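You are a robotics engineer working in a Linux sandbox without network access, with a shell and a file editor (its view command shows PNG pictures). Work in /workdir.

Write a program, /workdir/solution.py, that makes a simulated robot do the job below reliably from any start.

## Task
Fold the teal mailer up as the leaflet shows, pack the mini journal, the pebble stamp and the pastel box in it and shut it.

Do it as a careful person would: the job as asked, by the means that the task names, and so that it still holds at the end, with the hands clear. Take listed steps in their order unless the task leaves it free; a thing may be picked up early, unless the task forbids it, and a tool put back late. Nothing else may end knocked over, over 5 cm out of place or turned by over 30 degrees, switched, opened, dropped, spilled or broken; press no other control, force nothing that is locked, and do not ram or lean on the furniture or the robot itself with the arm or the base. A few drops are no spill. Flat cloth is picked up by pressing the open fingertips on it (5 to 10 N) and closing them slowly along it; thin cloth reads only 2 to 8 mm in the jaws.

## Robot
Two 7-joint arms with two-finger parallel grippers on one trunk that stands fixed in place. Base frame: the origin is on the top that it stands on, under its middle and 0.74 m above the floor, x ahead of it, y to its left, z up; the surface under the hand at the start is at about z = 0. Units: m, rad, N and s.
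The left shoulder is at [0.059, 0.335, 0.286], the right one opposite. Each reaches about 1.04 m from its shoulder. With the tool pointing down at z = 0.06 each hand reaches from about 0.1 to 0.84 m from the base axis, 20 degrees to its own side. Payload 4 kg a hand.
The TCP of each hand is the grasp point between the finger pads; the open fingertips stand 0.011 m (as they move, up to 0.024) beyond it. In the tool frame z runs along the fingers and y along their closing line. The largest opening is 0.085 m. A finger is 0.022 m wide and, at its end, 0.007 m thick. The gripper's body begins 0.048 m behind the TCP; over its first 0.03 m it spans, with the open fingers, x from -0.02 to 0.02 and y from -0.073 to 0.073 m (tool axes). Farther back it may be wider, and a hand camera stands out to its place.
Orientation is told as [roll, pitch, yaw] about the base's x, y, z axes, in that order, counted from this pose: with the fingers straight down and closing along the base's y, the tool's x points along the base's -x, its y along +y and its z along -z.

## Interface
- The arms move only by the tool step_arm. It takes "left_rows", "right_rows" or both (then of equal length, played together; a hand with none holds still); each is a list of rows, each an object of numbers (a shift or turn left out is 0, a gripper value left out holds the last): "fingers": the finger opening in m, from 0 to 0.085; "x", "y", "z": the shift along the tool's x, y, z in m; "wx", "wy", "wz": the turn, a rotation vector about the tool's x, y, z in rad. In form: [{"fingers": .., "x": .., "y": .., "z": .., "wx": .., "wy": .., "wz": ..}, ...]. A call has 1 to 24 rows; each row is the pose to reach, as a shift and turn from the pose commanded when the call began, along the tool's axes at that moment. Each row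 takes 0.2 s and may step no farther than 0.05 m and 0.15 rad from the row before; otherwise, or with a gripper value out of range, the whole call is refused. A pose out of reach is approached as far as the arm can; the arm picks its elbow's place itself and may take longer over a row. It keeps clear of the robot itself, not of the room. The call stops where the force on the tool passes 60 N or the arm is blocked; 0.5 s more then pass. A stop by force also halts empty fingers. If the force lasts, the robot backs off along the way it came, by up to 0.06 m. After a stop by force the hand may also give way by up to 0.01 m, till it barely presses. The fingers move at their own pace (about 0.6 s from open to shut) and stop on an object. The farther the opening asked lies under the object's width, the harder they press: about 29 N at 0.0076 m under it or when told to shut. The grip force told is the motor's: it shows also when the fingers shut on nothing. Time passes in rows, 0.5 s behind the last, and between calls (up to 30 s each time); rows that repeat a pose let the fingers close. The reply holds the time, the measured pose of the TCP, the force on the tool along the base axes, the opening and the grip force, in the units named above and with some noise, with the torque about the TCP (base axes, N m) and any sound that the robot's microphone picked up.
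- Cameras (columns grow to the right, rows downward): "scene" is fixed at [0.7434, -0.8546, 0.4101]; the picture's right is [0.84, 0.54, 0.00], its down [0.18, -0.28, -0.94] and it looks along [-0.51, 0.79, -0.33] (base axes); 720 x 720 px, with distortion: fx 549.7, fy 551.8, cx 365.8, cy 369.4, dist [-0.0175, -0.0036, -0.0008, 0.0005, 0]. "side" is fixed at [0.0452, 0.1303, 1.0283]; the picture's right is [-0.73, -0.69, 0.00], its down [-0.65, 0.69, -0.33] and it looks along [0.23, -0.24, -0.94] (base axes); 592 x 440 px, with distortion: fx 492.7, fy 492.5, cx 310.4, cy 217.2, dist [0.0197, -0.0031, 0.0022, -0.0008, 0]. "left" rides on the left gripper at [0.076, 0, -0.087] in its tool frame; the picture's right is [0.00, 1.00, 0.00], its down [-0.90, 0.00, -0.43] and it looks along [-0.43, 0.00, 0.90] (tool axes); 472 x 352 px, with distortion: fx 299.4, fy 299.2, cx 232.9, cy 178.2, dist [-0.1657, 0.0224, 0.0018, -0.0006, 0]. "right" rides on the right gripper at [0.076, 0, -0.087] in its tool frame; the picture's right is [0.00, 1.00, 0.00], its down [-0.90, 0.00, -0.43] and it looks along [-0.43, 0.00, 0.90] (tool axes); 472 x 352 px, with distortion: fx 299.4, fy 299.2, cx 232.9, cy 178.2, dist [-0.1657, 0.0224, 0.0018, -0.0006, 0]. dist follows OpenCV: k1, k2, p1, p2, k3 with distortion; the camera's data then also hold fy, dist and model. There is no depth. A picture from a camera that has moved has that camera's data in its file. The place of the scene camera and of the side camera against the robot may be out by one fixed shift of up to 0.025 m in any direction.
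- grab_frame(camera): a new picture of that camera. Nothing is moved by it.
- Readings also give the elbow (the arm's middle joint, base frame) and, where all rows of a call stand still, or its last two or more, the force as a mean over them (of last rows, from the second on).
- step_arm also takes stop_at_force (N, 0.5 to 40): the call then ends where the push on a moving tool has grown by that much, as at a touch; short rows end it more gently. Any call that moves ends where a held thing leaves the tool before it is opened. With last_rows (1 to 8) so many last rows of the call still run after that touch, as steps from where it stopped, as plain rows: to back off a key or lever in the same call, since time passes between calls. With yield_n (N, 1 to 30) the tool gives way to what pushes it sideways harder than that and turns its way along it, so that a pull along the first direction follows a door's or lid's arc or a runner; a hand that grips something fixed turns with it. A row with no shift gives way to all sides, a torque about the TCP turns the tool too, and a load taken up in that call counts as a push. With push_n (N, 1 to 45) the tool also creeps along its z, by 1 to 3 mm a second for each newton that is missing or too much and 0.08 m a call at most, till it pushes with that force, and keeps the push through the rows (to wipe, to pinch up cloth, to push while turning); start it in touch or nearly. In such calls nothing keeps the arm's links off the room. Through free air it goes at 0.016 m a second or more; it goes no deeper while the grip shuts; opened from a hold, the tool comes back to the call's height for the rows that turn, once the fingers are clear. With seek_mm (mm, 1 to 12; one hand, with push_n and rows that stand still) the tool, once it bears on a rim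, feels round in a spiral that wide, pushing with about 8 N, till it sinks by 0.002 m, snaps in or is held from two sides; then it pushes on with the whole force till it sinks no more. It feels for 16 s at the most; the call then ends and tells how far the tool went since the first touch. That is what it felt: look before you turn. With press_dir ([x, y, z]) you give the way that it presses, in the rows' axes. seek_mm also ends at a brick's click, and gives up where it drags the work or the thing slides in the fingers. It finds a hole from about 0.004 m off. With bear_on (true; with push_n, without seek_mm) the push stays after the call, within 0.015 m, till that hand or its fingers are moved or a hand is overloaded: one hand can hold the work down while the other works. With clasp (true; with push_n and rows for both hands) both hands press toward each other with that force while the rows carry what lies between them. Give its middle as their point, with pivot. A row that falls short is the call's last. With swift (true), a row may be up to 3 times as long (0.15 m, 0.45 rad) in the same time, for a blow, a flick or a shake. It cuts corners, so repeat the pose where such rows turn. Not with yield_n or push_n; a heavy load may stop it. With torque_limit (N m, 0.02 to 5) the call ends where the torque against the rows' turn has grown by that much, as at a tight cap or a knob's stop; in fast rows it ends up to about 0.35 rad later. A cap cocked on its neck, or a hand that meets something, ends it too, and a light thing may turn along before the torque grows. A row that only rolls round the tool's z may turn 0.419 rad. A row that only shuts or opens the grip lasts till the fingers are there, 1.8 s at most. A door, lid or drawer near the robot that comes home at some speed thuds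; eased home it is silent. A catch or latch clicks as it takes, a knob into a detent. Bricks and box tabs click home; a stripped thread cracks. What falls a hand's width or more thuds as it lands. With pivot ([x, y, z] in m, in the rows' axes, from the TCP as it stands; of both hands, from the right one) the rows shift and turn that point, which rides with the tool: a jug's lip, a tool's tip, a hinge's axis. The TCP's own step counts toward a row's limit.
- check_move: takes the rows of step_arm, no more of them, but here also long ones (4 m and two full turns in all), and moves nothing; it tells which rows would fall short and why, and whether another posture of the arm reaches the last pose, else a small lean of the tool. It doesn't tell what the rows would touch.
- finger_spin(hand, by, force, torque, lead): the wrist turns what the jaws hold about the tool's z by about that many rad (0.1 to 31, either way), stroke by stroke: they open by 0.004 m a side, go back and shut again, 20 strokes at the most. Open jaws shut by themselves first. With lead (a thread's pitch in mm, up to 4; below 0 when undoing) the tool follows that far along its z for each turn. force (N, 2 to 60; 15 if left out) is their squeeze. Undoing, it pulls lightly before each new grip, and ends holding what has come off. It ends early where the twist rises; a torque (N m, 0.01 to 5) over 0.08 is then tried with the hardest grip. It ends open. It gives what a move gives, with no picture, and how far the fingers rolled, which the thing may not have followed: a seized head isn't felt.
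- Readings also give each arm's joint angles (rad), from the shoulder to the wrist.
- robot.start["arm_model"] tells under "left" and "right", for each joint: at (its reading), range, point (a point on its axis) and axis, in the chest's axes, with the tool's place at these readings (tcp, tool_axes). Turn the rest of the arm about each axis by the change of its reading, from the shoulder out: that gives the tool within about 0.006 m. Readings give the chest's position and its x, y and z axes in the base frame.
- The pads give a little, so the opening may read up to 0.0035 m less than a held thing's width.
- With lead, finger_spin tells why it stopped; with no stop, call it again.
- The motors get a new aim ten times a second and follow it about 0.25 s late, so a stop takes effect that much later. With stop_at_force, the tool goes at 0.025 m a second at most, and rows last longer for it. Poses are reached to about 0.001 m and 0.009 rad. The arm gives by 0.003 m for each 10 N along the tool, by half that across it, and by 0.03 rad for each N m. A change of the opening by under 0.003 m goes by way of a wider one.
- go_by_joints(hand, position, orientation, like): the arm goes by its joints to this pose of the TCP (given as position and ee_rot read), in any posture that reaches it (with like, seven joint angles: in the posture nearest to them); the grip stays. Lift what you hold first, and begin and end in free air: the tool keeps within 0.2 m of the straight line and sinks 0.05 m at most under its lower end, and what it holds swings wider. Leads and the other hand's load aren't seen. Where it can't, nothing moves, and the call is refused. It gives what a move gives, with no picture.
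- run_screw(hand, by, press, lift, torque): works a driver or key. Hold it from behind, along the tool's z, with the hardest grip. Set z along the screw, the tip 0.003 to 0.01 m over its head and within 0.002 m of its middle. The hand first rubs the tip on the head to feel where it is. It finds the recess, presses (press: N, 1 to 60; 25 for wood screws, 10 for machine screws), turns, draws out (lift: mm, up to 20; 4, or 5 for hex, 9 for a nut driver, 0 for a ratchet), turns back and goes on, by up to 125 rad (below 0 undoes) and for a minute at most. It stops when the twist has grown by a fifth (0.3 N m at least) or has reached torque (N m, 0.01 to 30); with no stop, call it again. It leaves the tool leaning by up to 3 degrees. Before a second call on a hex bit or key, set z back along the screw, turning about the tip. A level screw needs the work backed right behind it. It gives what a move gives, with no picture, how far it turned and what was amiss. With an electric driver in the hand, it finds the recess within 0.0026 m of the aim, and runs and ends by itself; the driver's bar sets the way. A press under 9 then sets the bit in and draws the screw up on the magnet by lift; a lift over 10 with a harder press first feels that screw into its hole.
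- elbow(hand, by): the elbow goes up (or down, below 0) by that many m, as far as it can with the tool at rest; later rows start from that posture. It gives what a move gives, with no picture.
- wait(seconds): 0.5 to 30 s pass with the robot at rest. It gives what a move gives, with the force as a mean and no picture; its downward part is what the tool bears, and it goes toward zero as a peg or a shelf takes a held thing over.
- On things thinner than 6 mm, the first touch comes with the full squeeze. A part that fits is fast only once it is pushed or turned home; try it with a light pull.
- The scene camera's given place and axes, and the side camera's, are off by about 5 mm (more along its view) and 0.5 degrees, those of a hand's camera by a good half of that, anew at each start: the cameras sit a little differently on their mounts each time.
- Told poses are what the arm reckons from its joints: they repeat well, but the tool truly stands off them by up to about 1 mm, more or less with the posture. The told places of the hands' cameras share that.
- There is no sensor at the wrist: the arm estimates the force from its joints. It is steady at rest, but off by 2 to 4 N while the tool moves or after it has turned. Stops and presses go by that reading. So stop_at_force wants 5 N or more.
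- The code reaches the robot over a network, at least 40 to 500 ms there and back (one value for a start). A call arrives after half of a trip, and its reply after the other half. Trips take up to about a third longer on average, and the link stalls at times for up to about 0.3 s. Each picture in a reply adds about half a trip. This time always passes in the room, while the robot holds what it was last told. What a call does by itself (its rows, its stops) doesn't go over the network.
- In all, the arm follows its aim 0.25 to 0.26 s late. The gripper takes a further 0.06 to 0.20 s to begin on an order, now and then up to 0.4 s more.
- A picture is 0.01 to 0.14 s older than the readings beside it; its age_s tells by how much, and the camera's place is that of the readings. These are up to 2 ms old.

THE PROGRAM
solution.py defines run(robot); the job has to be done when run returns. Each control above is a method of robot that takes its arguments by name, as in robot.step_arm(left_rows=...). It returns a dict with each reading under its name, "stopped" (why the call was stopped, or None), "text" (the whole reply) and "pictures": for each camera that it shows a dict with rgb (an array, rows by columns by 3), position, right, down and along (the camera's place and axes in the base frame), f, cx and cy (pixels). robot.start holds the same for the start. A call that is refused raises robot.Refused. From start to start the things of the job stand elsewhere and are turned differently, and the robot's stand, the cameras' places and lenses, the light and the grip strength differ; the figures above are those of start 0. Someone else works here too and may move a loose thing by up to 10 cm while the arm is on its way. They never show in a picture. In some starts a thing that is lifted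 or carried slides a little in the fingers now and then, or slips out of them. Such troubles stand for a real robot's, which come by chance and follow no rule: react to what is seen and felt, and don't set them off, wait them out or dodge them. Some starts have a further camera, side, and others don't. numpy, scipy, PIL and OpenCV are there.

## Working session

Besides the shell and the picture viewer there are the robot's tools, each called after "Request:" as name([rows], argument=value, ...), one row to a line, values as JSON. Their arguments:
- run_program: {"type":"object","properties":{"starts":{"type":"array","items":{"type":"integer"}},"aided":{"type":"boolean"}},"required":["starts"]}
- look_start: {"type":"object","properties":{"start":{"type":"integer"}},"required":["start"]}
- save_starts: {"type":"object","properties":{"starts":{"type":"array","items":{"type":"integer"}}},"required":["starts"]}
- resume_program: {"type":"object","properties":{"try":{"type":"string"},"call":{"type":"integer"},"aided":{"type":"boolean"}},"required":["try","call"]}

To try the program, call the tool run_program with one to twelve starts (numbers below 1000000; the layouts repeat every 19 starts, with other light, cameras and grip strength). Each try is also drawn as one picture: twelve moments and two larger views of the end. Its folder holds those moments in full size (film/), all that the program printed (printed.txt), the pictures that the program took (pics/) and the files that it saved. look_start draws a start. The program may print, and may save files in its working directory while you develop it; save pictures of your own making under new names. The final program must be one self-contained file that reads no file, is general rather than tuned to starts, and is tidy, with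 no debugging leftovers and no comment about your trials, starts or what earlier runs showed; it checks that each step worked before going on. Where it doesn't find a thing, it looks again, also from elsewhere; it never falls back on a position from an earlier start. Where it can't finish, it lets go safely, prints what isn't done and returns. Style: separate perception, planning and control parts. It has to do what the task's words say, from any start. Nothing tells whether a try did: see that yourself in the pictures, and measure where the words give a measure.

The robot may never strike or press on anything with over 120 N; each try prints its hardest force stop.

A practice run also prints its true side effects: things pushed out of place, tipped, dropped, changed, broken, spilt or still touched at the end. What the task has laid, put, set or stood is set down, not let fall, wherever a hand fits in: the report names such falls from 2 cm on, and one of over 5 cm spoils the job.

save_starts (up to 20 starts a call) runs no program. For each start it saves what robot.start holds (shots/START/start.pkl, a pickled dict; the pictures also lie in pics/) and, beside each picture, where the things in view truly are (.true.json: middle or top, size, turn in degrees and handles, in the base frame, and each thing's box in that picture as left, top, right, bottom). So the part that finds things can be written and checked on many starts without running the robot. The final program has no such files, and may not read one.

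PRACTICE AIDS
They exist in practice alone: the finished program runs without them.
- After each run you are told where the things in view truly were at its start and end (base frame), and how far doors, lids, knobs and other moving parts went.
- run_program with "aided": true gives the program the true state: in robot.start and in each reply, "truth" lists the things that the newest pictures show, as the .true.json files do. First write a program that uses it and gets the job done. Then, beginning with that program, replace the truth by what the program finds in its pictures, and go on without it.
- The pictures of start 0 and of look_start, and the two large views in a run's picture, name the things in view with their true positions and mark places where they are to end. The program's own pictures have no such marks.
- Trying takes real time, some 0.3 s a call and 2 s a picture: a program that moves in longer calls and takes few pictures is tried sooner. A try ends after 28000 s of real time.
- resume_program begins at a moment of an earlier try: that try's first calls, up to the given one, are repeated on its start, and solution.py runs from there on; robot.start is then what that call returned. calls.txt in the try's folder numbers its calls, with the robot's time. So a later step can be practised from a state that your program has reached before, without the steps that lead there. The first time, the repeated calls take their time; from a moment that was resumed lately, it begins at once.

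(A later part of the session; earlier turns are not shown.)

Request:
run_program(starts=[1805,1831,1851,1871,1891,1911,1931,1954,1958,1994])

```text
start 1805: the program ran to its end; ended at 1446 s after 873 calls; force stops 0; side effects: none; picture: runs/048_start1805/film.png
truly, at the start (base frame, m): teal mailer middle [0.308, -0.208, 0.002], turned 67.0 degrees; mini journal middle [0.22, 0.233, 0.015], turned 69.0 degrees; teal mailer inside top [0.304, -0.207, 0.003], turned 67.0 degrees; pebble stamp middle [0.317, 0.19, 0.016], turned 60.0 degrees; pastel box middle [0.404, 0.144, 0.015], turned 68.0 degrees; teal mailer right front ear middle [0.434, -0.131, 0.002], turned to -0.0 degrees (shut 90.0, open 0.0); teal mailer front wall middle [0.389, -0.242, 0.002], turned to 0.0 degrees (shut 90.0, open 0.0); teal mailer right outer wall middle [0.358, -0.088, 0.002], turned to -0.0 degrees (shut 90.0, open 0.0); teal mailer right wall top middle [0.372, -0.056, 0.002], turned to 0.0 degrees (shut 90.0, open 0.0); teal mailer left front ear middle [0.342, -0.353, 0.002], turned to -0.0 degrees (shut 90.0, open 0.0); teal mailer right inner wall middle [0.385, -0.025, 0.002], turned to 0.0 degrees (shut 90.0, open 0.0); narrow walnut board middle [0.307, 0.192, 0.003], turned 65.0 degrees; teal mailer left outer wall middle [0.258, -0.328, 0.002], turned to -0.0 degrees (shut 90.0, open 0.0); teal mailer right back ear middle [0.274, -0.064, 0.002], turned to 0.0 degrees (shut 90.0, open 0.0); teal mailer back wall middle [0.227, -0.174, 0.002], turned to -0.0 degrees (shut 90.0, open 0.0); teal mailer left wall top middle [0.244, -0.361, 0.002], turned to 0.0 degrees (shut 90.0, open 0.0)
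truly, at the end (base frame, m): teal mailer middle [0.377, -0.247, 0.002], turned 81.0 degrees; teal mailer left wall top middle [0.362, -0.341, 0.064], turned to 92.5 degrees (shut 90.0, open 0.0); teal mailer lid middle [0.377, -0.247, 0.062], turned to 91.7 degrees (shut 90.0, open 0.0); teal mailer left lid wing middle [0.363, -0.332, 0.039], turned to 92.8 degrees (shut 90.0, open 0.0); teal mailer left inner wall middle [0.363, -0.337, 0.033], turned to 86.9 degrees (shut 90.0, open 0.0); teal mailer left outer wall middle [0.362, -0.344, 0.033], turned to 89.6 degrees (shut 90.0, open 0.0); teal mailer front wall middle [0.433, -0.256, 0.033], turned to 89.7 degrees (shut 90.0, open 0.0); teal mailer tuck flap middle [0.43, -0.255, 0.032], turned to 87.9 degrees (shut 90.0, open 0.0); teal mailer right wall top middle [0.392, -0.153, 0.064], turned to 92.7 degrees (shut 90.0, open 0.0); teal mailer back wall middle [0.322, -0.238, 0.033], turned to 90.7 degrees (shut 90.0, open 0.0); teal mailer right lid wing middle [0.389, -0.162, 0.039], turned to 91.9 degrees (shut 90.0, open 0.0); teal mailer right inner wall middle [0.392, -0.157, 0.033], turned to 86.7 degrees (shut 90.0, open 0.0); teal mailer right outer wall middle [0.393, -0.15, 0.033], turned to 89.6 degrees (shut 90.0, open 0.0); narrow walnut board middle [0.307, 0.192, 0.003], turned 65.0 degrees
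truly, parts that move: teal mailer right front ear turns from 90 (shut) to 0 (open) degrees: -0 at the start, -75.5 to 155.1 on the way, 89.5 at the end; teal mailer front wall turns from 90 (shut) to 0 (open) degrees: 0 at the start, 0 to 161.7 on the way, 89.7 at the end; teal mailer right outer wall turns from 90 (shut) to 0 (open) degrees: -0 at the start, -0.2 to 90.5 on the way, 89.6 at the end; teal mailer right wall top turns from 90 (shut) to 0 (open) degrees: 0 at the start, -0.2 to 100.7 on the way, 92.7 at the end; teal mailer left front ear turns from 90 (shut) to 0 (open) degrees: -0 at the start, -75.5 to 155.4 on the way, 89.5 at the end; teal mailer right inner wall turns from 90 (shut) to 0 (open) degrees: 0 at the start, 0 to 99.9 on the way, 86.7 at the end; teal mailer left outer wall turns from 90 (shut) to 0 (open) degrees: -0 at the start, -0.1 to 90.5 on the way, 89.6 at the end; teal mailer right back ear turns from 90 (shut) to 0 (open) degrees: 0 at the start, -74.4 to 153.6 on the way, 89.5 at the end

start 1831: the program ran to its end; ended at 1470 s after 635 calls; force stops 0; side effects: none; picture: runs/048_start1831/film.png
truly, at the start (base frame, m): teal mailer middle [0.256, -0.434, 0.002], turned -27.0 degrees; mini journal middle [0.58, -0.495, 0.015], turned 102.0 degrees; teal mailer inside top [0.257, -0.431, 0.003], turned -27.0 degrees; pebble stamp middle [0.685, -0.478, 0.016], turned 93.0 degrees; pastel box middle [0.782, -0.468, 0.015], turned 101.0 degrees; leaflet middle [0.57, -0.063, 0.133], turned -54.0 degrees; teal mailer right inner wall middle [0.433, -0.526, 0.002], turned to 0.0 degrees (shut 90.0, open 0.0); teal mailer right front ear middle [0.323, -0.566, 0.002], turned to -0.0 degrees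 (shut 90.0, open 0.0); teal mailer right wall top middle [0.402, -0.51, 0.002], turned to 0.0 degrees (shut 90.0, open 0.0); teal mailer tuck flap middle [0.373, -0.206, 0.002], turned to -0.0 degrees (shut 90.0, open 0.0); teal mailer right outer wall middle [0.371, -0.494, 0.002], turned to -0.0 degrees (shut 90.0, open 0.0); teal mailer left lid wing middle [0.238, -0.229, 0.002], turned to 0.0 degrees (shut 90.0, open 0.0); teal mailer lid middle [0.335, -0.279, 0.002], turned to -0.0 degrees (shut 90.0, open 0.0); teal mailer right back ear middle [0.402, -0.412, 0.002], turned to 0.0 degrees (shut 90.0, open 0.0); teal mailer front wall middle [0.215, -0.512, 0.002], turned to 0.0 degrees (shut 90.0, open 0.0); teal mailer right lid wing middle [0.434, -0.33, 0.002], turned to 0.0 degrees (shut 90.0, open 0.0)
truly, at the end (base frame, m): mini journal middle [0.586, -0.513, 0.015], turned 121.0 degrees; pebble stamp middle [0.685, -0.48, 0.016], turned 94.0 degrees; pastel box middle [0.783, -0.469, 0.015], turned 102.0 degrees; leaflet middle [0.57, -0.063, 0.133], turned -54.0 degrees
truly, parts that move: teal mailer right inner wall turns from 90 (shut) to 0 (open) degrees: 0 at the start, 0 to 0 on the way, -0 at the end; teal mailer right front ear turns from 90 (shut) to 0 (open) degrees: -0 at the start, -68.5 to 154.3 on the way, 91.5 at the end; teal mailer right wall top turns from 90 (shut) to 0 (open) degrees: 0 at the start, 0 to 1.7 on the way, 0.7 at the end; teal mailer tuck flap turns from 90 (shut) to 0 (open) degrees: -0 at the start, -10.6 to 106.3 on the way, 16.7 at the end; teal mailer right outer wall turns from 90 (shut) to 0 (open) degrees: -0 at the start, -0.2 to 0.4 on the way, 0.1 at the end; teal mailer left lid wing turns from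 90 (shut) to 0 (open) degrees: 0 at the start, 0 to 0.9 on the way, 0.7 at the end; teal mailer lid turns from 90 (shut) to 0 (open) degrees: -0 at the start, -69.7 to 6.3 on the way, -31.1 at the end; teal mailer right back ear turns from 90 (shut) to 0 (open) degrees: 0 at the start, -77.5 to 153.3 on the way, 89.4 at the end

start 1851: the program ran to its end; ended at 1658 s after 882 calls; force stops 0; side effects: none; picture: runs/048_start1851/film.png
truly, at the start (base frame, m): teal mailer middle [0.388, -0.19, 0.002], turned 115.0 degrees; mini journal middle [0.319, 0.313, 0.015], turned 14.0 degrees; teal mailer inside top [0.384, -0.192, 0.003], turned 115.0 degrees; pebble stamp middle [0.338, 0.209, 0.016], turned 5.0 degrees; pastel box middle [0.351, 0.112, 0.015], turned 13.0 degrees; teal mailer front wall middle [0.468, -0.153, 0.002], turned to 0.0 degrees (shut 90.0, open 0.0); narrow walnut board middle [0.335, 0.218, 0.003], turned 10.0 degrees; teal mailer right front ear middle [0.417, -0.045, 0.002], turned to -0.0 degrees (shut 90.0, open 0.0); teal mailer right outer wall middle [0.334, -0.072, 0.002], turned to -0.0 degrees (shut 90.0, open 0.0); teal mailer left front ear middle [0.517, -0.263, 0.002], turned to -0.0 degrees (shut 90.0, open 0.0); teal mailer back wall middle [0.308, -0.227, 0.002], turned to -0.0 degrees (shut 90.0, open 0.0); teal mailer left outer wall middle [0.442, -0.308, 0.002], turned to -0.0 degrees (shut 90.0, open 0.0); teal mailer right wall top middle [0.319, -0.04, 0.002], turned to 0.0 degrees (shut 90.0, open 0.0); teal mailer right back ear middle [0.259, -0.117, 0.002], turned to 0.0 degrees (shut 90.0, open 0.0); teal mailer left wall top middle [0.457, -0.34, 0.002], turned to 0.0 degrees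 (shut 90.0, open 0.0); teal mailer left back ear middle [0.359, -0.335, 0.002], turned to 0.0 degrees (shut 90.0, open 0.0)
truly, at the end (base frame, m): teal mailer middle [0.383, -0.233, 0.002], turned 83.0 degrees; teal mailer left wall top middle [0.371, -0.327, 0.064], turned to 91.9 degrees (shut 90.0, open 0.0); teal mailer lid middle [0.382, -0.233, 0.062], turned to 91.9 degrees (shut 90.0, open 0.0); teal mailer left inner wall middle [0.371, -0.323, 0.033], turned to 87.4 degrees (shut 90.0, open 0.0); teal mailer left outer wall middle [0.37, -0.331, 0.033], turned to 89.6 degrees (shut 90.0, open 0.0); teal mailer front wall middle [0.439, -0.24, 0.033], turned to 89.6 degrees (shut 90.0, open 0.0); teal mailer tuck flap middle [0.436, -0.239, 0.032], turned to 87.6 degrees (shut 90.0, open 0.0); teal mailer right wall top middle [0.394, -0.138, 0.064], turned to 92.5 degrees (shut 90.0, open 0.0); teal mailer back wall middle [0.327, -0.226, 0.033], turned to 90.5 degrees (shut 90.0, open 0.0); teal mailer right lid wing middle [0.392, -0.147, 0.039], turned to 92.5 degrees (shut 90.0, open 0.0); teal mailer right inner wall middle [0.394, -0.142, 0.033], turned to 86.8 degrees (shut 90.0, open 0.0); teal mailer right outer wall middle [0.395, -0.135, 0.033], turned to 89.6 degrees (shut 90.0, open 0.0); narrow walnut board middle [0.335, 0.218, 0.003], turned 10.0 degrees
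truly, parts that move: teal mailer front wall turns from 90 (shut) to 0 (open) degrees: 0 at the start, 0 to 160.8 on the way, 89.6 at the end; teal mailer right front ear turns from 90 (shut) to 0 (open) degrees: -0 at the start, -72.3 to 156.1 on the way, 89.5 at the end; teal mailer right outer wall turns from 90 (shut) to 0 (open) degrees: -0 at the start, -0.2 to 90.5 on the way, 89.6 at the end; teal mailer left front ear turns from 90 (shut) to 0 (open) degrees: -0 at the start, -72.3 to 151.8 on the way, 89.5 at the end; teal mailer back wall turns from 90 (shut) to 0 (open) degrees: -0 at the start, -0.1 to 160 on the way, 90.5 at the end; teal mailer left outer wall turns from 90 (shut) to 0 (open) degrees: -0 at the start, -0.1 to 90.4 on the way, 89.6 at the end; teal mailer right wall top turns from 90 (shut) to 0 (open) degrees: 0 at the start, -1 to 100.5 on the way, 92.5 at the end; teal mailer right back ear turns from 90 (shut) to 0 (open) degrees: 0 at the start, -74.8 to 154.3 on the way, 89.5 at the end

start 1871: the program ran to its end; ended at 1625 s after 902 calls; force stops 0; side effects: none; picture: runs/048_start1871/film.png
truly, at the start (base frame, m): teal mailer middle [0.238, 0.247, 0.002], turned 109.0 degrees; mini journal middle [0.28, 0.578, 0.015], turned -160.0 degrees; teal mailer inside top [0.234, 0.246, 0.003], turned 109.0 degrees; pebble stamp middle [0.249, 0.679, 0.016], turned -169.0 degrees; pastel box middle [0.227, 0.775, 0.015], turned -161.0 degrees; narrow walnut board middle [0.254, 0.67, 0.003], turned -164.0 degrees; teal mailer left inner wall middle [0.304, 0.059, 0.002], turned to 0.0 degrees (shut 90.0, open 0.0); teal mailer left wall top middle [0.292, 0.092, 0.002], turned to 0.0 degrees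 (shut 90.0, open 0.0); teal mailer left outer wall middle [0.281, 0.125, 0.002], turned to -0.0 degrees (shut 90.0, open 0.0); teal mailer left front ear middle [0.359, 0.163, 0.002], turned to -0.0 degrees (shut 90.0, open 0.0); teal mailer left back ear middle [0.196, 0.106, 0.002], turned to 0.0 degrees (shut 90.0, open 0.0); teal mailer front wall middle [0.321, 0.276, 0.002], turned to 0.0 degrees (shut 90.0, open 0.0); teal mailer left lid wing middle [0.109, 0.086, 0.002], turned to 0.0 degrees (shut 90.0, open 0.0); teal mailer back wall middle [0.155, 0.218, 0.002], turned to -0.0 degrees (shut 90.0, open 0.0); teal mailer right inner wall middle [0.172, 0.435, 0.002], turned to 0.0 degrees (shut 90.0, open 0.0)
truly, at the end (base frame, m): teal mailer middle [0.33, 0.205, 0.002], turned -111.0 degrees; teal mailer left wall top middle [0.364, 0.294, 0.064], turned to 92.6 degrees (shut 90.0, open 0.0); teal mailer left lid wing middle [0.362, 0.286, 0.039], turned to 91.1 degrees (shut 90.0, open 0.0); teal mailer left outer wall middle [0.366, 0.297, 0.033], turned to 89.6 degrees (shut 90.0, open 0.0); teal mailer lid middle [0.331, 0.205, 0.062], turned to 91.3 degrees (shut 90.0, open 0.0); teal mailer left inner wall middle [0.363, 0.291, 0.033], turned to 86.8 degrees (shut 90.0, open 0.0); teal mailer back wall middle [0.383, 0.185, 0.033], turned to 91.1 degrees (shut 90.0, open 0.0); teal mailer front wall middle [0.277, 0.226, 0.033], turned to 89.3 degrees (shut 90.0, open 0.0); teal mailer tuck flap middle [0.28, 0.225, 0.032], turned to 88.3 degrees (shut 90.0, open 0.0); teal mailer right wall top middle [0.296, 0.116, 0.064], turned to 92.1 degrees (shut 90.0, open 0.0); teal mailer right lid wing middle [0.3, 0.125, 0.039], turned to 92.0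 degrees (shut 90.0, open 0.0); teal mailer right inner wall middle [0.298, 0.12, 0.033], turned to 87.3 degrees (shut 90.0, open 0.0); teal mailer right outer wall middle [0.295, 0.113, 0.033], turned to 89.6 degrees (shut 90.0, open 0.0)
truly, parts that move: teal mailer left inner wall turns from 90 (shut) to 0 (open) degrees: 0 at the start, 0 to 99 on the way, 86.8 at the end; teal mailer left wall top turns from 90 (shut) to 0 (open) degrees: 0 at the start, -1.9 to 98.7 on the way, 92.6 at the end; teal mailer left outer wall turns from 90 (shut) to 0 (open) degrees: -0 at the start, -0.1 to 90.5 on the way, 89.6 at the end; teal mailer left front ear turns from 90 (shut) to 0 (open) degrees: -0 at the start, -60.9 to 157.6 on the way, 89.5 at the end; teal mailer left back ear turns from 90 (shut) to 0 (open) degrees: 0 at the start, -77.3 to 154.1 on the way, 89.5 at the end; teal mailer front wall turns from 90 (shut) to 0 (open) degrees: 0 at the start, 0 to 157.5 on the way, 89.3 at the end; teal mailer left lid wing turns from 90 (shut) to 0 (open) degrees: 0 at the start, -0.7 to 153.8 on the way, 91.1 at the end; teal mailer back wall turns from 90 (shut) to 0 (open) degrees: -0 at the start, -0.1 to 160.8 on the way, 91.1 at the end

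start 1891: the program ran to its end; ended at 1654 s after 901 calls; force stops 0; side effects: none; picture: runs/048_start1891/film.png
truly, at the start (base frame, m): teal mailer middle [0.246, -0.412, 0.002], turned -56.0 degrees; mini journal middle [0.622, -0.499, 0.015], turned 8.0 degrees; teal mailer inside top [0.25, -0.41, 0.003], turned -56.0 degrees; pebble stamp middle [0.631, -0.605, 0.016], turned -1.0 degrees; pastel box middle [0.634, -0.703, 0.015], turned 7.0 degrees; teal mailer right inner wall middle [0.358, -0.577, 0.002], turned to 0.0 degrees (shut 90.0, open 0.0); teal mailer right wall top middle [0.339, -0.549, 0.002], turned to 0.0 degrees (shut 90.0, open 0.0); narrow walnut board middle [0.629, -0.595, 0.003], turned 4.0 degrees; teal mailer right outer wall middle [0.319, -0.52, 0.002], turned to -0.0 degrees (shut 90.0, open 0.0); teal mailer right back ear middle [0.385, -0.463, 0.002], turned to 0.0 degrees (shut 90.0, open 0.0); teal mailer left lid wing middle [0.328, -0.223, 0.002], turned to 0.0 degrees (shut 90.0, open 0.0); teal mailer right lid wing middle [0.453, -0.405, 0.002], turned to 0.0 degrees (shut 90.0, open 0.0); teal mailer right front ear middle [0.242, -0.56, 0.002], turned to -0.0 degrees (shut 90.0, open 0.0); leaflet middle [0.648, -0.155, 0.133], turned -61.0 degrees; teal mailer tuck flap middle [0.459, -0.267, 0.002], turned to -0.0 degrees (shut 90.0, open 0.0); teal mailer left back ear middle [0.25, -0.264, 0.002], turned to 0.0 degrees (shut 90.0, open 0.0)
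truly, at the end (base frame, m): teal mailer middle [0.343, -0.204, 0.002], turned -77.0 degrees; teal mailer right wall top middle [0.364, -0.296, 0.064], turned to 93.1 degrees (shut 90.0, open 0.0); teal mailer right lid wing middle [0.363, -0.287, 0.039], turned to 93.2 degrees (shut 90.0, open 0.0); teal mailer lid middle [0.343, -0.203, 0.062], turned to 91.4 degrees (shut 90.0, open 0.0); teal mailer right outer wall middle [0.364, -0.3, 0.033], turned to 89.6 degrees (shut 90.0, open 0.0); teal mailer right inner wall middle [0.363, -0.293, 0.033], turned to 86.2 degrees (shut 90.0, open 0.0); teal mailer right front ear middle [0.333, -0.303, 0.032], turned to 89.6 degrees (shut 90.0, open 0.0); teal mailer back wall middle [0.397, -0.191, 0.033], turned to 91.0 degrees (shut 90.0, open 0.0); teal mailer front wall middle [0.287, -0.216, 0.033], turned to 89.4 degrees (shut 90.0, open 0.0); teal mailer tuck flap middle [0.29, -0.215, 0.032], turned to 88.2 degrees (shut 90.0, open 0.0); teal mailer left wall top middle [0.322, -0.111, 0.064], turned to 91.4 degrees (shut 90.0, open 0.0); teal mailer left lid wing middle [0.325, -0.119, 0.039], turned to 90.8 degrees (shut 90.0, open 0.0); leaflet middle [0.648, -0.155, 0.133], turned -61.0 degrees; teal mailer left inner wall middle [0.323, -0.114, 0.033], turned to 88.0 degrees (shut 90.0, open 0.0); teal mailer left outer wall middle [0.321, -0.107, 0.033], turned to 89.6 degrees (shut 90.0, open 0.0); teal mailer left front ear middle [0.291, -0.118, 0.032], turned to 89.5 degrees (shut 90.0, open 0.0)
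truly, parts that move: teal mailer right inner wall turns from 90 (shut) to 0 (open) degrees: 0 at the start, -2 to 108.6 on the way, 86.2 at the end; teal mailer right wall top turns from 90 (shut) to 0 (open) degrees: 0 at the start, 0 to 98.9 on the way, 93.1 at the end; teal mailer right outer wall turns from 90 (shut) to 0 (open) degrees: -0 at the start, -0.2 to 90.5 on the way, 89.6 at the end; teal mailer right back ear turns from 90 (shut) to 0 (open) degrees: 0 at the start, -76.7 to 154.7 on the way, 89.5 at the end; teal mailer left lid wing turns from 90 (shut) to 0 (open) degrees: 0 at the start, 0 to 153.1 on the way, 90.8 at the end; teal mailer right lid wing turns from 90 (shut) to 0 (open) degrees: 0 at the start, 0 to 157.2 on the way, 93.2 at the end; teal mailer right front ear turns from 90 (shut) to 0 (open) degrees: -0 at the start, -68.8 to 157 on the way, 89.6 at the end; teal mailer tuck flap turns from 90 (shut) to 0 (open) degrees: -0 at the start, -11.3 to 110 on the way, 88.2 at the end

start 1911: the program ran to its end; ended at 1695 s after 886 calls; force stops 0; side effects: none; picture: runs/048_start1911/film.png
truly, at the start (base frame, m): teal mailer middle [0.381, 0.294, 0.002], turned 64.0 degrees; mini journal middle [0.183, 0.587, 0.015], turned -176.0 degrees; teal mailer inside top [0.377, 0.296, 0.003], turned 64.0 degrees; pebble stamp middle [0.181, 0.693, 0.016], turned 175.0 degrees; pastel box middle [0.185, 0.791, 0.015], turned -177.0 degrees; teal mailer left front ear middle [0.405, 0.148, 0.002], turned to -0.0 degrees (shut 90.0, open 0.0); teal mailer left inner wall middle [0.292, 0.115, 0.002], turned to 0.0 degrees (shut 90.0, open 0.0); teal mailer left wall top middle [0.307, 0.146, 0.002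], turned to 0.0 degrees (shut 90.0, open 0.0); teal mailer right wall top middle [0.454, 0.442, 0.002], turned to 0.0 degrees (shut 90.0, open 0.0); teal mailer right outer wall middle [0.438, 0.41, 0.002], turned to -0.0 degrees (shut 90.0, open 0.0); teal mailer right inner wall middle [0.469, 0.472, 0.002], turned to 0.0 degrees (shut 90.0, open 0.0); teal mailer left outer wall middle [0.323, 0.177, 0.002], turned to -0.0 degrees (shut 90.0, open 0.0); teal mailer right back ear middle [0.356, 0.44, 0.002], turned to 0.0 degrees (shut 90.0, open 0.0); teal mailer right front ear middle [0.512, 0.363, 0.002], turned to -0.0 degrees (shut 90.0, open 0.0); teal mailer right lid wing middle [0.273, 0.47, 0.002], turned to 0.0 degrees (shut 90.0, open 0.0); teal mailer back wall middle [0.302, 0.333, 0.002], turned to -0.0 degrees (shut 90.0, open 0.0)
truly, at the end (base frame, m): teal mailer middle [0.369, 0.249, 0.002], turned 99.0 degrees; teal mailer right wall top middle [0.354, 0.343, 0.064], turned to 92.3 degrees (shut 90.0, open 0.0); teal mailer lid middle [0.369, 0.249, 0.062], turned to 91.2 degrees (shut 90.0, open 0.0); teal mailer right lid wing middle [0.355, 0.333, 0.039], turned to 95.3 degrees (shut 90.0, open 0.0); teal mailer right outer wall middle [0.354, 0.346, 0.033], turned to 89.6 degrees (shut 90.0, open 0.0); teal mailer front wall middle [0.425, 0.258, 0.033], turned to 89.2 degrees (shut 90.0, open 0.0); teal mailer tuck flap middle [0.422, 0.257, 0.032], turned to 88.4 degrees (shut 90.0, open 0.0); teal mailer left wall top middle [0.384, 0.155, 0.064], turned to 92.3 degrees (shut 90.0, open 0.0); teal mailer back wall middle [0.314, 0.24, 0.033], turned to 91.2 degrees (shut 90.0, open 0.0); teal mailer left inner wall middle [0.383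, 0.159, 0.033], turned to 87.0 degrees (shut 90.0, open 0.0); teal mailer left outer wall middle [0.384, 0.152, 0.033], turned to 89.6 degrees (shut 90.0, open 0.0); yellow t-shirt middle [0.226, -0.58, 0.035], its own corners (two of the hem, then the upper outer ends) [[0.307, -0.585, 0.002], [0.231, -0.603, 0.001], [0.21, -0.482, 0.001], [0.287, -0.653, 0.003]], the middle of its top edge [0.134, -0.527, 0.002], 17% lying open
truly, parts that move: teal mailer left front ear turns from 90 (shut) to 0 (open) degrees: -0 at the start, -68.5 to 153.9 on the way, 89.5 at the end; teal mailer left inner wall turns from 90 (shut) to 0 (open) degrees: 0 at the start, 0 to 101.1 on the way, 87 at the end; teal mailer left wall top turns from 90 (shut) to 0 (open) degrees: 0 at the start, -1.8 to 98.6 on the way, 92.3 at the end; teal mailer right wall top turns from 90 (shut) to 0 (open) degrees: 0 at the start, -1.4 to 98.5 on the way, 92.3 at the end; teal mailer right outer wall turns from 90 (shut) to 0 (open) degrees: -0 at the start, -0 to 90.4 on the way, 89.6 at the end; teal mailer right inner wall turns from 90 (shut) to 0 (open) degrees: 0 at the start, 0 to 98.7 on the way, 87 at the end; teal mailer left outer wall turns from 90 (shut) to 0 (open) degrees: -0 at the start, -0.2 to 90.5 on the way, 89.6 at the end; teal mailer right back ear turns from 90 (shut) to 0 (open) degrees: 0 at the start, -76.1 to 154.5 on the way, 89.5 at the end

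start 1931: the program ran to its end; ended at 1669 s after 940 calls; force stops 0; side effects: none; picture: runs/048_start1931/film.png
truly, at the start (base frame, m): teal mailer middle [0.383, 0.375, 0.002], turned 61.0 degrees; mini journal middle [0.372, 0.629, 0.015], turned -116.0 degrees; teal mailer inside top [0.38, 0.377, 0.003], turned 61.0 degrees; pebble stamp middle [0.279, 0.68, 0.016], turned -125.0 degrees; pastel box middle [0.197, 0.733, 0.015], turned -117.0 degrees; teal mailer left inner wall middle [0.287, 0.201, 0.002], turned to 0.0 degrees (shut 90.0, open 0.0); teal mailer left front ear middle [0.401, 0.229, 0.002], turned to -0.0 degrees (shut 90.0, open 0.0); teal mailer left wall top middle [0.304, 0.231, 0.002], turned to 0.0 degrees (shut 90.0, open 0.0); teal mailer left outer wall middle [0.32, 0.261, 0.002], turned to -0.0 degrees (shut 90.0, open 0.0); teal mailer tuck flap middle [0.158, 0.499, 0.002], turned to -0.0 degrees (shut 90.0, open 0.0); teal mailer left back ear middle [0.249, 0.312, 0.002], turned to 0.0 degrees (shut 90.0, open 0.0); teal mailer front wall middle [0.46, 0.333, 0.002], turned to 0.0 degrees (shut 90.0, open 0.0); narrow walnut board middle [0.289, 0.677, 0.003], turned -120.0 degrees; teal mailer right lid wing middle [0.283, 0.556, 0.002], turned to 0.0 degrees (shut 90.0, open 0.0); teal mailer lid middle [0.23, 0.459, 0.002], turned to -0.0 degrees (shut 90.0, open 0.0); leaflet middle [-0.118, 0.368, 0.133], turned 92.0 degrees
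truly, at the end (base frame, m): teal mailer middle [0.357, 0.289, 0.002], turned 102.0 degrees; teal mailer lid middle [0.357, 0.289, 0.062], turned to 91.2 degrees (shut 90.0, open 0.0); teal mailer right wall top middle [0.337, 0.383, 0.064], turned to 92.1 degrees (shut 90.0, open 0.0); teal mailer left wall top middle [0.377, 0.196, 0.064], turned to 92.4 degrees (shut 90.0, open 0.0); teal mailer front wall middle [0.412, 0.302, 0.033], turned to 89.2 degrees (shut 90.0, open 0.0); teal mailer tuck flap middle [0.41, 0.301, 0.032], turned to 88.4 degrees (shut 90.0, open 0.0); teal mailer right lid wing middle [0.338, 0.373, 0.039], turned to 93.4 degrees (shut 90.0, open 0.0); teal mailer right front ear middle [0.368, 0.389, 0.032], turned to 89.5 degrees (shut 90.0, open 0.0); teal mailer right inner wall middle [0.337, 0.379, 0.033], turned to 87.3 degrees (shut 90.0, open 0.0); teal mailer right outer wall middle [0.336, 0.386, 0.033], turned to 89.6 degrees (shut 90.0, open 0.0); teal mailer left lid wing middle [0.374, 0.205, 0.039], turned to 90.7 degrees (shut 90.0, open 0.0); teal mailer back wall middle [0.302, 0.278, 0.033], turned to 91.2 degrees (shut 90.0, open 0.0); teal mailer left front ear middle [0.408, 0.203, 0.032], turned to 89.6 degrees (shut 90.0, open 0.0); teal mailer left inner wall middle [0.376, 0.2, 0.033], turned to 87.0 degrees (shut 90.0, open 0.0); teal mailer left outer wall middle [0.378, 0.193, 0.033], turned to 89.6 degrees (shut 90.0, open 0.0); yellow t-shirt middle [0.226, -0.58, 0.035], its own corners (two of the hem, then the upper outer ends) [[0.307, -0.585, 0.002], [0.231, -0.603, 0.001], [0.209, -0.482, 0.001], [0.287, -0.653, 0.003]], the middle of its top edge [0.134, -0.527, 0.002], 17% lying open
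truly, parts that move: teal mailer left inner wall turns from 90 (shut) to 0 (open) degrees: 0 at the start, 0 to 98.8 on the way, 87 at the end; teal mailer left front ear turns from 90 (shut) to 0 (open) degrees: -0 at the start, -69.6 to 155.7 on the way, 89.6 at the end; teal mailer left wall top turns from 90 (shut) to 0 (open) degrees: 0 at the start, -1.9 to 98.9 on the way, 92.4 at the end; teal mailer left outer wall turns from 90 (shut) to 0 (open) degrees: -0 at the start, -0.2 to 90.5 on the way, 89.6 at the end; teal mailer tuck flap turns from 90 (shut) to 0 (open) degrees: -0 at the start, -10.2 to 107 on the way, 88.4 at the end; teal mailer left back ear turns from 90 (shut) to 0 (open) degrees: 0 at the start, -75.9 to 151.2 on the way, 89.5 at the end; teal mailer front wall turns from 90 (shut) to 0 (open) degrees: 0 at the start, 0 to 160 on the way, 89.2 at the end; teal mailer right lid wing turns from 90 (shut) to 0 (open) degrees: 0 at the start, 0 to 158.1 on the way, 93.4 at the end

start 1954: the program ran to its end; ended at 1924 s after 933 calls; force stops 0; side effects: none; picture: runs/048_start1954/film.png
truly, at the start (base frame, m): teal mailer middle [0.269, -0.389, 0.002], turned -31.0 degrees; mini journal middle [0.65, -0.439, 0.015], turned -7.0 degrees; teal mailer inside top [0.271, -0.386, 0.003], turned -31.0 degrees; pebble stamp middle [0.632, -0.543, 0.016], turned -16.0 degrees; pastel box middle [0.61, -0.639, 0.015], turned -8.0 degrees; teal mailer tuck flap middle [0.401, -0.168, 0.002], turned to -0.0 degrees (shut 90.0, open 0.0); leaflet middle [0.663, -0.104, 0.133], turned -39.0 degrees; teal mailer right outer wall middle [0.381, -0.456, 0.002], turned to -0.0 degrees (shut 90.0, open 0.0);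 teal mailer right wall top middle [0.411, -0.473, 0.002], turned to 0.0 degrees (shut 90.0, open 0.0); teal mailer right inner wall middle [0.44, -0.491, 0.002], turned to 0.0 degrees (shut 90.0, open 0.0); teal mailer right back ear middle [0.417, -0.376, 0.002], turned to 0.0 degrees (shut 90.0, open 0.0); teal mailer lid middle [0.359, -0.239, 0.002], turned to -0.0 degrees (shut 90.0, open 0.0); teal mailer right front ear middle [0.328, -0.525, 0.002], turned to -0.0 degrees (shut 90.0, open 0.0); teal mailer right lid wing middle [0.454, -0.295, 0.002], turned to 0.0 degrees (shut 90.0, open 0.0); teal mailer left lid wing middle [0.264, -0.182, 0.002], turned to 0.0 degrees (shut 90.0, open 0.0); teal mailer back wall middle [0.315, -0.313, 0.002], turned to -0.0 degrees (shut 90.0, open 0.0)
truly, at the end (base frame, m): teal mailer middle [0.327, -0.227, 0.002], turned -72.0 degrees; teal mailer right wall top middle [0.357, -0.318, 0.064], turned to 93.5 degrees (shut 90.0, open 0.0); teal mailer lid middle [0.327, -0.227, 0.062], turned to 91.2 degrees (shut 90.0, open 0.0); teal mailer right lid wing middle [0.355, -0.309, 0.039], turned to 92.4 degrees (shut 90.0, open 0.0); teal mailer right outer wall middle [0.358, -0.321, 0.033], turned to 89.6 degrees (shut 90.0, open 0.0); teal mailer right inner wall middle [0.355, -0.314, 0.033], turned to 85.9 degrees (shut 90.0, open 0.0); teal mailer right front ear middle [0.326, -0.328, 0.032], turned to 89.5 degrees (shut 90.0, open 0.0); teal mailer back wall middle [0.38, -0.21, 0.033], turned to 91.2 degrees (shut 90.0, open 0.0); teal mailer tuck flap middle [0.276, -0.244, 0.032], turned to 88.4 degrees (shut 90.0, open 0.0); teal mailer front wall middle [0.273, -0.245, 0.033], turned to 89.2 degrees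 (shut 90.0, open 0.0); teal mailer left wall top middle [0.298, -0.137, 0.065], turned to 90.3 degrees (shut 90.0, open 0.0); teal mailer left lid wing middle [0.301, -0.145, 0.039], turned to 92.2 degrees (shut 90.0, open 0.0); teal mailer left inner wall middle [0.299, -0.141, 0.034], turned to 89.0 degrees (shut 90.0, open 0.0); teal mailer left outer wall middle [0.297, -0.134, 0.033], turned to 89.6 degrees (shut 90.0, open 0.0); teal mailer left front ear middle [0.267, -0.147, 0.032], turned to 89.5 degrees (shut 90.0, open 0.0); leaflet middle [0.663, -0.104, 0.133], turned -39.0 degrees
truly, parts that move: teal mailer tuck flap turns from 90 (shut) to 0 (open) degrees: -0 at the start, -8.8 to 111.2 on the way, 88.4 at the end; teal mailer right outer wall turns from 90 (shut) to 0 (open) degrees: -0 at the start, -0.1 to 90.5 on the way, 89.6 at the end; teal mailer right wall top turns from 90 (shut) to 0 (open) degrees: 0 at the start, -0.2 to 98.7 on the way, 93.5 at the end; teal mailer right inner wall turns from 90 (shut) to 0 (open) degrees: 0 at the start, 0 to 99 on the way, 85.9 at the end; teal mailer right back ear turns from 90 (shut) to 0 (open) degrees: 0 at the start, -73.4 to 153.2 on the way, 89.5 at the end; teal mailer lid turns from 90 (shut) to 0 (open) degrees: -0 at the start, -68.8 to 91.2 on the way, 91.2 at the end; teal mailer right front ear turns from 90 (shut) to 0 (open) degrees: -0 at the start, -63 to 154.6 on the way, 89.5 at the end; teal mailer right lid wing turns from 90 (shut) to 0 (open) degrees: 0 at the start, 0 to 155.6 on the way, 92.4 at the end

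start 1958: the program ran to its end; ended at 1904 s after 1047 calls; force stops 1, the hardest at 60 N; side effects: none; picture: runs/048_start1958/film.png
truly, at the start (base frame, m): teal mailer middle [0.144, -0.129, 0.002], turned 83.0 degrees; mini journal middle [0.404, 0.225, 0.015], turned -11.0 degrees; teal mailer inside top [0.14, -0.129, 0.003], turned 83.0 degrees; pebble stamp middle [0.378, 0.123, 0.016], turned -20.0 degrees; pastel box middle [0.348, 0.029, 0.015], turned -12.0 degrees; narrow walnut board middle [0.379, 0.133, 0.003], turned -15.0 degrees; teal mailer front wall middle [0.232, -0.14, 0.002], turned to 0.0 degrees (shut 90.0, open 0.0); teal mailer left front ear middle [0.216, -0.259, 0.002], turned to -0.0 degrees (shut 90.0, open 0.0); teal mailer right front ear middle [0.245, -0.021, 0.002], turned to -0.0 degrees (shut 90.0, open 0.0)
truly, at the end (base frame, m): teal mailer middle [0.237, -0.081, 0.002], turned 124.0 degrees; teal mailer left wall top middle [0.29, -0.16, 0.064], turned to 92.0 degrees (shut 90.0, open 0.0); teal mailer left outer wall middle [0.292, -0.163, 0.033], turned to 89.6 degrees (shut 90.0, open 0.0); teal mailer left lid wing middle [0.284, -0.153, 0.039], turned to 93.2 degrees (shut 90.0, open 0.0); teal mailer left inner wall middle [0.288, -0.157, 0.033], turned to 87.3 degrees (shut 90.0, open 0.0); narrow walnut board middle [0.378, 0.133, 0.003], turned -15.0 degrees; teal mailer lid middle [0.237, -0.081, 0.062], turned to 91.4 degrees (shut 90.0, open 0.0); teal mailer front wall middle [0.284, -0.05, 0.033], turned to 89.4 degrees (shut 90.0, open 0.0); teal mailer tuck flap middle [0.282, -0.051, 0.032], turned to 88.2 degrees (shut 90.0, open 0.0); teal mailer back wall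 middle [0.191, -0.112, 0.033], turned to 91.0 degrees (shut 90.0, open 0.0)
truly, parts that move: teal mailer front wall turns from 90 (shut) to 0 (open) degrees: 0 at the start, 0 to 156 on the way, 89.4 at the end; teal mailer left front ear turns from 90 (shut) to 0 (open) degrees: -0 at the start, -57.2 to 155.9 on the way, 89.5 at the end; teal mailer right front ear turns from 90 (shut) to 0 (open) degrees: -0 at the start, -57.2 to 155.3 on the way, 89.5 at the end; teal mailer right wall top turns from 90 (shut) to 0 (open) degrees: 0 at the start, -0.6 to 96.9 on the way, 93.1 at the end; teal mailer right inner wall turns from 90 (shut) to 0 (open) degrees: 0 at the start, 0 to 109.2 on the way, 86.3 at the end; teal mailer right outer wall turns from 90 (shut) to 0 (open) degrees: -0 at the start, -58.5 to 90.4 on the way, 89.6 at the end; teal mailer right back ear turns from 90 (shut) to 0 (open) degrees: 0 at the start, -67.5 to 152.7 on the way, 89.5 at the end; teal mailer back wall turns from 90 (shut) to 0 (open) degrees: -0 at the start, -0.1 to 157.8 on the way, 91 at the end

start 1994: the program ran to its end; ended at 1754 s after 982 calls; force stops 0; side effects: none; picture: runs/048_start1994/film.png
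truly, at the start (base frame, m): teal mailer middle [0.254, -0.146, 0.002], turned 119.0 degrees; mini journal middle [0.113, 0.161, 0.015], turned 76.0 degrees; teal mailer inside top [0.25, -0.148, 0.003], turned 119.0 degrees; pebble stamp middle [0.214, 0.13, 0.016], turned 67.0 degrees; pastel box middle [0.306, 0.096, 0.015], turned 75.0 degrees; teal mailer left front ear middle [0.388, -0.209, 0.002], turned to -0.0 degrees (shut 90.0, open 0.0); narrow walnut board middle [0.204, 0.131, 0.003], turned 72.0 degrees; teal mailer front wall middle [0.331, -0.104, 0.002], turned to 0.0 degrees (shut 90.0, open 0.0); teal mailer right front ear middle [0.271, 0.001, 0.002], turned to -0.0 degrees (shut 90.0, open 0.0); teal mailer left outer wall middle [0.317, -0.26, 0.002], turned to -0.0 degrees (shut 90.0, open 0.0); teal mailer left wall top middle [0.334, -0.29, 0.002], turned to 0.0 degrees (shut 90.0, open 0.0); teal mailer left inner wall middle [0.351, -0.32, 0.002], turned to 0.0 degrees (shut 90.0, open 0.0); teal mailer left back ear middle [0.237, -0.293, 0.002], turned to 0.0 degrees (shut 90.0, open 0.0); teal mailer right inner wall middle [0.157, 0.028, 0.002], turned to 0.0 degrees (shut 90.0, open 0.0); teal mailer right wall top middle [0.174, -0.002, 0.002], turned to 0.0 degrees (shut 90.0, open 0.0); teal mailer right outer wall middle [0.191, -0.033, 0.002], turned to -0.0 degrees (shut 90.0, open 0.0)
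truly, at the end (base frame, m): teal mailer middle [0.309, -0.127, 0.002], turned -88.0 degrees; teal mailer right wall top middle [0.312, -0.222, 0.064], turned to 92.4 degrees (shut 90.0, open 0.0); teal mailer right lid wing middle [0.313, -0.214, 0.039], turned to 90.5 degrees (shut 90.0, open 0.0); teal mailer right outer wall middle [0.312, -0.226, 0.033], turned to 89.6 degrees (shut 90.0, open 0.0); teal mailer right inner wall middle [0.312, -0.219, 0.033], turned to 86.9 degrees (shut 90.0, open 0.0); teal mailer lid middle [0.309, -0.127, 0.062], turned to 91.2 degrees (shut 90.0, open 0.0); teal mailer back wall middle [0.365, -0.125, 0.033], turned to 91.2 degrees (shut 90.0, open 0.0); teal mailer front wall middle [0.252, -0.129, 0.033], turned to 89.2 degrees (shut 90.0, open 0.0); teal mailer left wall top middle [0.306, -0.032, 0.064], turned to 92.3 degrees (shut 90.0, open 0.0); teal mailer left lid wing middle [0.307, -0.041, 0.039], turned to 92.4 degrees (shut 90.0, open 0.0)
truly, parts that move: teal mailer left front ear turns from 90 (shut) to 0 (open) degrees: -0 at the start, -68.2 to 153.9 on the way, 89.5 at the end; teal mailer front wall turns from 90 (shut) to 0 (open) degrees: 0 at the start, 0 to 159.4 on the way, 89.2 at the end; teal mailer right front ear turns from 90 (shut) to 0 (open) degrees: -0 at the start, -68.2 to 153 on the way, 89.5 at the end; teal mailer left outer wall turns from 90 (shut) to 0 (open) degrees: -0 at the start, -0.2 to 90.5 on the way, 89.6 at the end; teal mailer left wall top turns from 90 (shut) to 0 (open) degrees: 0 at the start, 0 to 98.9 on the way, 92.3 at the end; teal mailer left inner wall turns from 90 (shut) to 0 (open) degrees: 0 at the start, -1.4 to 99.2 on the way, 87 at the end; teal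 mailer left back ear turns from 90 (shut) to 0 (open) degrees: 0 at the start, -77.6 to 155 on the way, 89.5 at the end; teal mailer right inner wall turns from 90 (shut) to 0 (open) degrees: 0 at the start, 0 to 99 on the way, 86.9 at the end
```

```bash
cd /workdir; for d in runs/048*; do echo "== $d $(tail -3 $d/log.txt | tr '\n' ' ' | cut -c1-170)"; grep -a -E '^##|Attempt|failed|REFUSED|BAD|NOVIEW' $d/log.txt | awk '/^##/{h=$2" "$3" "$4" "$5" "$6; next} {print "   ["h"] "$0}' | cut -c1-150 | uniq -c; done
```

```text
== runs/048_start1805    VERDICT True 90 true None The mailer is folded, packed and shut. ## end  call 872 t1445 real 2787 
== runs/048_start1831 Attempt 6 failed: the mailer doesn't show as it should Stopped (too many failed attempts). Not done: fold it up, pack it, shut it. ## end  call 634 t1469 real 2534 
      1    [raise the left outer wall] Attempt 1 failed: the right hand: stopped (right hand): the held thing left the tool; the commanded pose is now the mea
      1    [raise the left outer wall]    fit BAD 37.95 d0.6 | 
      1    [raise the left outer wall]    fit BAD 38.01 d0.6 | 
      1    [raise the left outer wall]    fit BAD 39.81 d0.6 | 
      1    [raise the left outer wall]    fit BAD 46.55 d0.6 | 
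      1    [raise the left outer wall]    fit BAD 34.98 d0.6 | 
      1    [raise the left outer wall] Attempt 2 failed: the mailer doesn't show as it should
      1    [raise the left outer wall]    fit BAD 38.16 d0.6 | 
      1    [raise the left outer wall]    fit BAD 38.09 d0.6 | 
      1    [raise the left outer wall]    fit BAD 39.76 d0.6 | 
      1    [raise the left outer wall]    fit BAD 46.60 d0.6 | 
      1    [raise the left outer wall]    fit BAD 34.98 d0.6 | 
      1    [raise the left outer wall] Attempt 3 failed: the mailer doesn't show as it should
      1    [raise the left outer wall]    fit BAD 37.86 d0.6 | 
      1    [raise the left outer wall]    fit BAD 37.85 d0.6 | 
      1    [raise the left outer wall]    fit BAD 39.67 d0.6 | 
      1    [raise the left outer wall]    fit BAD 46.44 d0.6 | 
      1    [raise the left outer wall]    fit BAD 34.89 d0.6 | 
      1    [raise the left outer wall] Attempt 4 failed: the mailer doesn't show as it should
      1    [raise the left outer wall]    fit BAD 38.04 d0.6 | 
      1    [raise the left outer wall]    fit BAD 38.05 d0.6 | 
      1    [raise the left outer wall]    fit BAD 39.74 d0.6 | 
      1    [raise the left outer wall]    fit BAD 46.49 d0.6 | 
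      1    [raise the left outer wall]    fit BAD 34.94 d0.6 | 
      1    [raise the left outer wall] Attempt 5 failed: the mailer doesn't show as it should
      1    [raise the left outer wall]    fit BAD 38.03 d0.6 | 
      1    [raise the left outer wall]    fit BAD 37.97 d0.6 | 
      1    [raise the left outer wall]    fit BAD 39.76 d0.6 | 
      1    [raise the left outer wall]    fit BAD 46.51 d0.6 | 
      1    [raise the left outer wall]    fit BAD 34.91 d0.6 | 
      1    [raise the left outer wall] Attempt 6 failed: the mailer doesn't show as it should
      1    [raise the left outer wall] Stopped (too many failed attempts). Not done: fold it up, pack it, shut it.
== runs/048_start1851    VERDICT True 86 true None The mailer is folded, packed and shut. ## end  call 879 t1658 real 3162 
      4    []    REFUSED go_by_joints it found no way there; nothing moved
      1    [pack pebble stamp call 757] Attempt 1 failed: the pebble stamp isn't in the hand
== runs/048_start1871    VERDICT True 90 true None The mailer is folded, packed and shut. ## end  call 901 t1625 real 3170 
== runs/048_start1891    VERDICT True 88 true None The mailer is folded, packed and shut. ## end  call 900 t1653 real 3097 
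== runs/048_start1911    VERDICT True 88 true None The mailer is folded, packed and shut. ## end  call 885 t1694 real 3102 
== runs/048_start1931    VERDICT True 89 true None The mailer is folded, packed and shut. ## end  call 939 t1669 real 3211 
== runs/048_start1954    VERDICT True 86 true None The mailer is folded, packed and shut. ## end  call 932 t1924 real 3416 
== runs/048_start1958    VERDICT True 89 true None The mailer is folded, packed and shut. ## end  call 1046 t1904 real 3748 
      1    [prise the front wall call] Attempt 1 failed: stopped in row 8 (left hand): the force on the tool passed its limit at 60 N (the readings are from a
      1    [crease the front wall call]    fit BAD 0.31 d0.6 | 
== runs/048_start1994    VERDICT True 90 true None The mailer is folded, packed and shut. ## end  call 981 t1754 real 3510 
```

```bash
cd /workdir; python3 dev/lg2.py runs/048_start1831 | sed 's/<[^>]*>//g' | cut -c1-330 | sed -n 13,22p; grep -a -n -A12 '## square the back' runs/048_start1831/log.txt | cut -c1-220; ls runs/048_start1831 | head -50 | tr '\n' ' '
```

```text
#square back wall c366 m14r VT89 
#raise left outer wall c381 m-6l SLIDE from [0.318 -0.464 -3.332]  BOX 363 -375 -242.9 Attempt 1 failed: the right hand: stopped (right hand): the held thing left the tool 
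#raise left outer wall c406 m27r heard: thud   L  L  L  L Attempt 2 failed: the mailer doesn't show as it should 
#raise left outer wall c451 m27r   L  L  L  L Attempt 3 failed: the mailer doesn't show as it should 
#raise left outer wall c496 m27r   L  L  L  L Attempt 4 failed: the mailer doesn't show as it should 
#raise left outer wall c541 m27r   L  L  L  L Attempt 5 failed: the mailer doesn't show as it should 
#raise left outer wall c585 m27r   L  L  L  L Attempt 6 failed: the mailer doesn't show as it should Stopped (too many failed attempts). Not done: fold it up, pack it, shut it. 
#end c634
103:## square the back wall  call 366 t810 real 1516
104-   margin 14 right
105-   fit 0.03 d0.5 | 
106-   fit 0.03 d0.5 | 
107-   VERDICT True 89 true None
108-## raise the left outer wall  call 381 t840 real 1566
109-   margin -6 left
110-   SLIDE from [ 0.318 -0.464 -3.332]
111-   fit 0.03 d0.5 | 
112-   fit 0.10 d0.6 | BOX 363 -375 -242.9
113-Attempt 1 failed: the right hand: stopped (right hand): the held thing left the tool; the commanded pose is now the measured one
114-## raise the left outer wall  call 406 t903 real 1680
115-   margin 27 right
calls.txt film film.png log.txt pics printed.txt rec00.pkl rec01.pkl rec02.pkl rec03.pkl rec04.pkl rec05.pkl rec06.pkl rec07.pkl rec08.pkl rec09.pkl rec10.pkl rec11.pkl rec12.pkl rec13.pkl rec14.pkl rec15.pkl rec16.pkl rec17.pkl rec18.pkl solution.py 
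```

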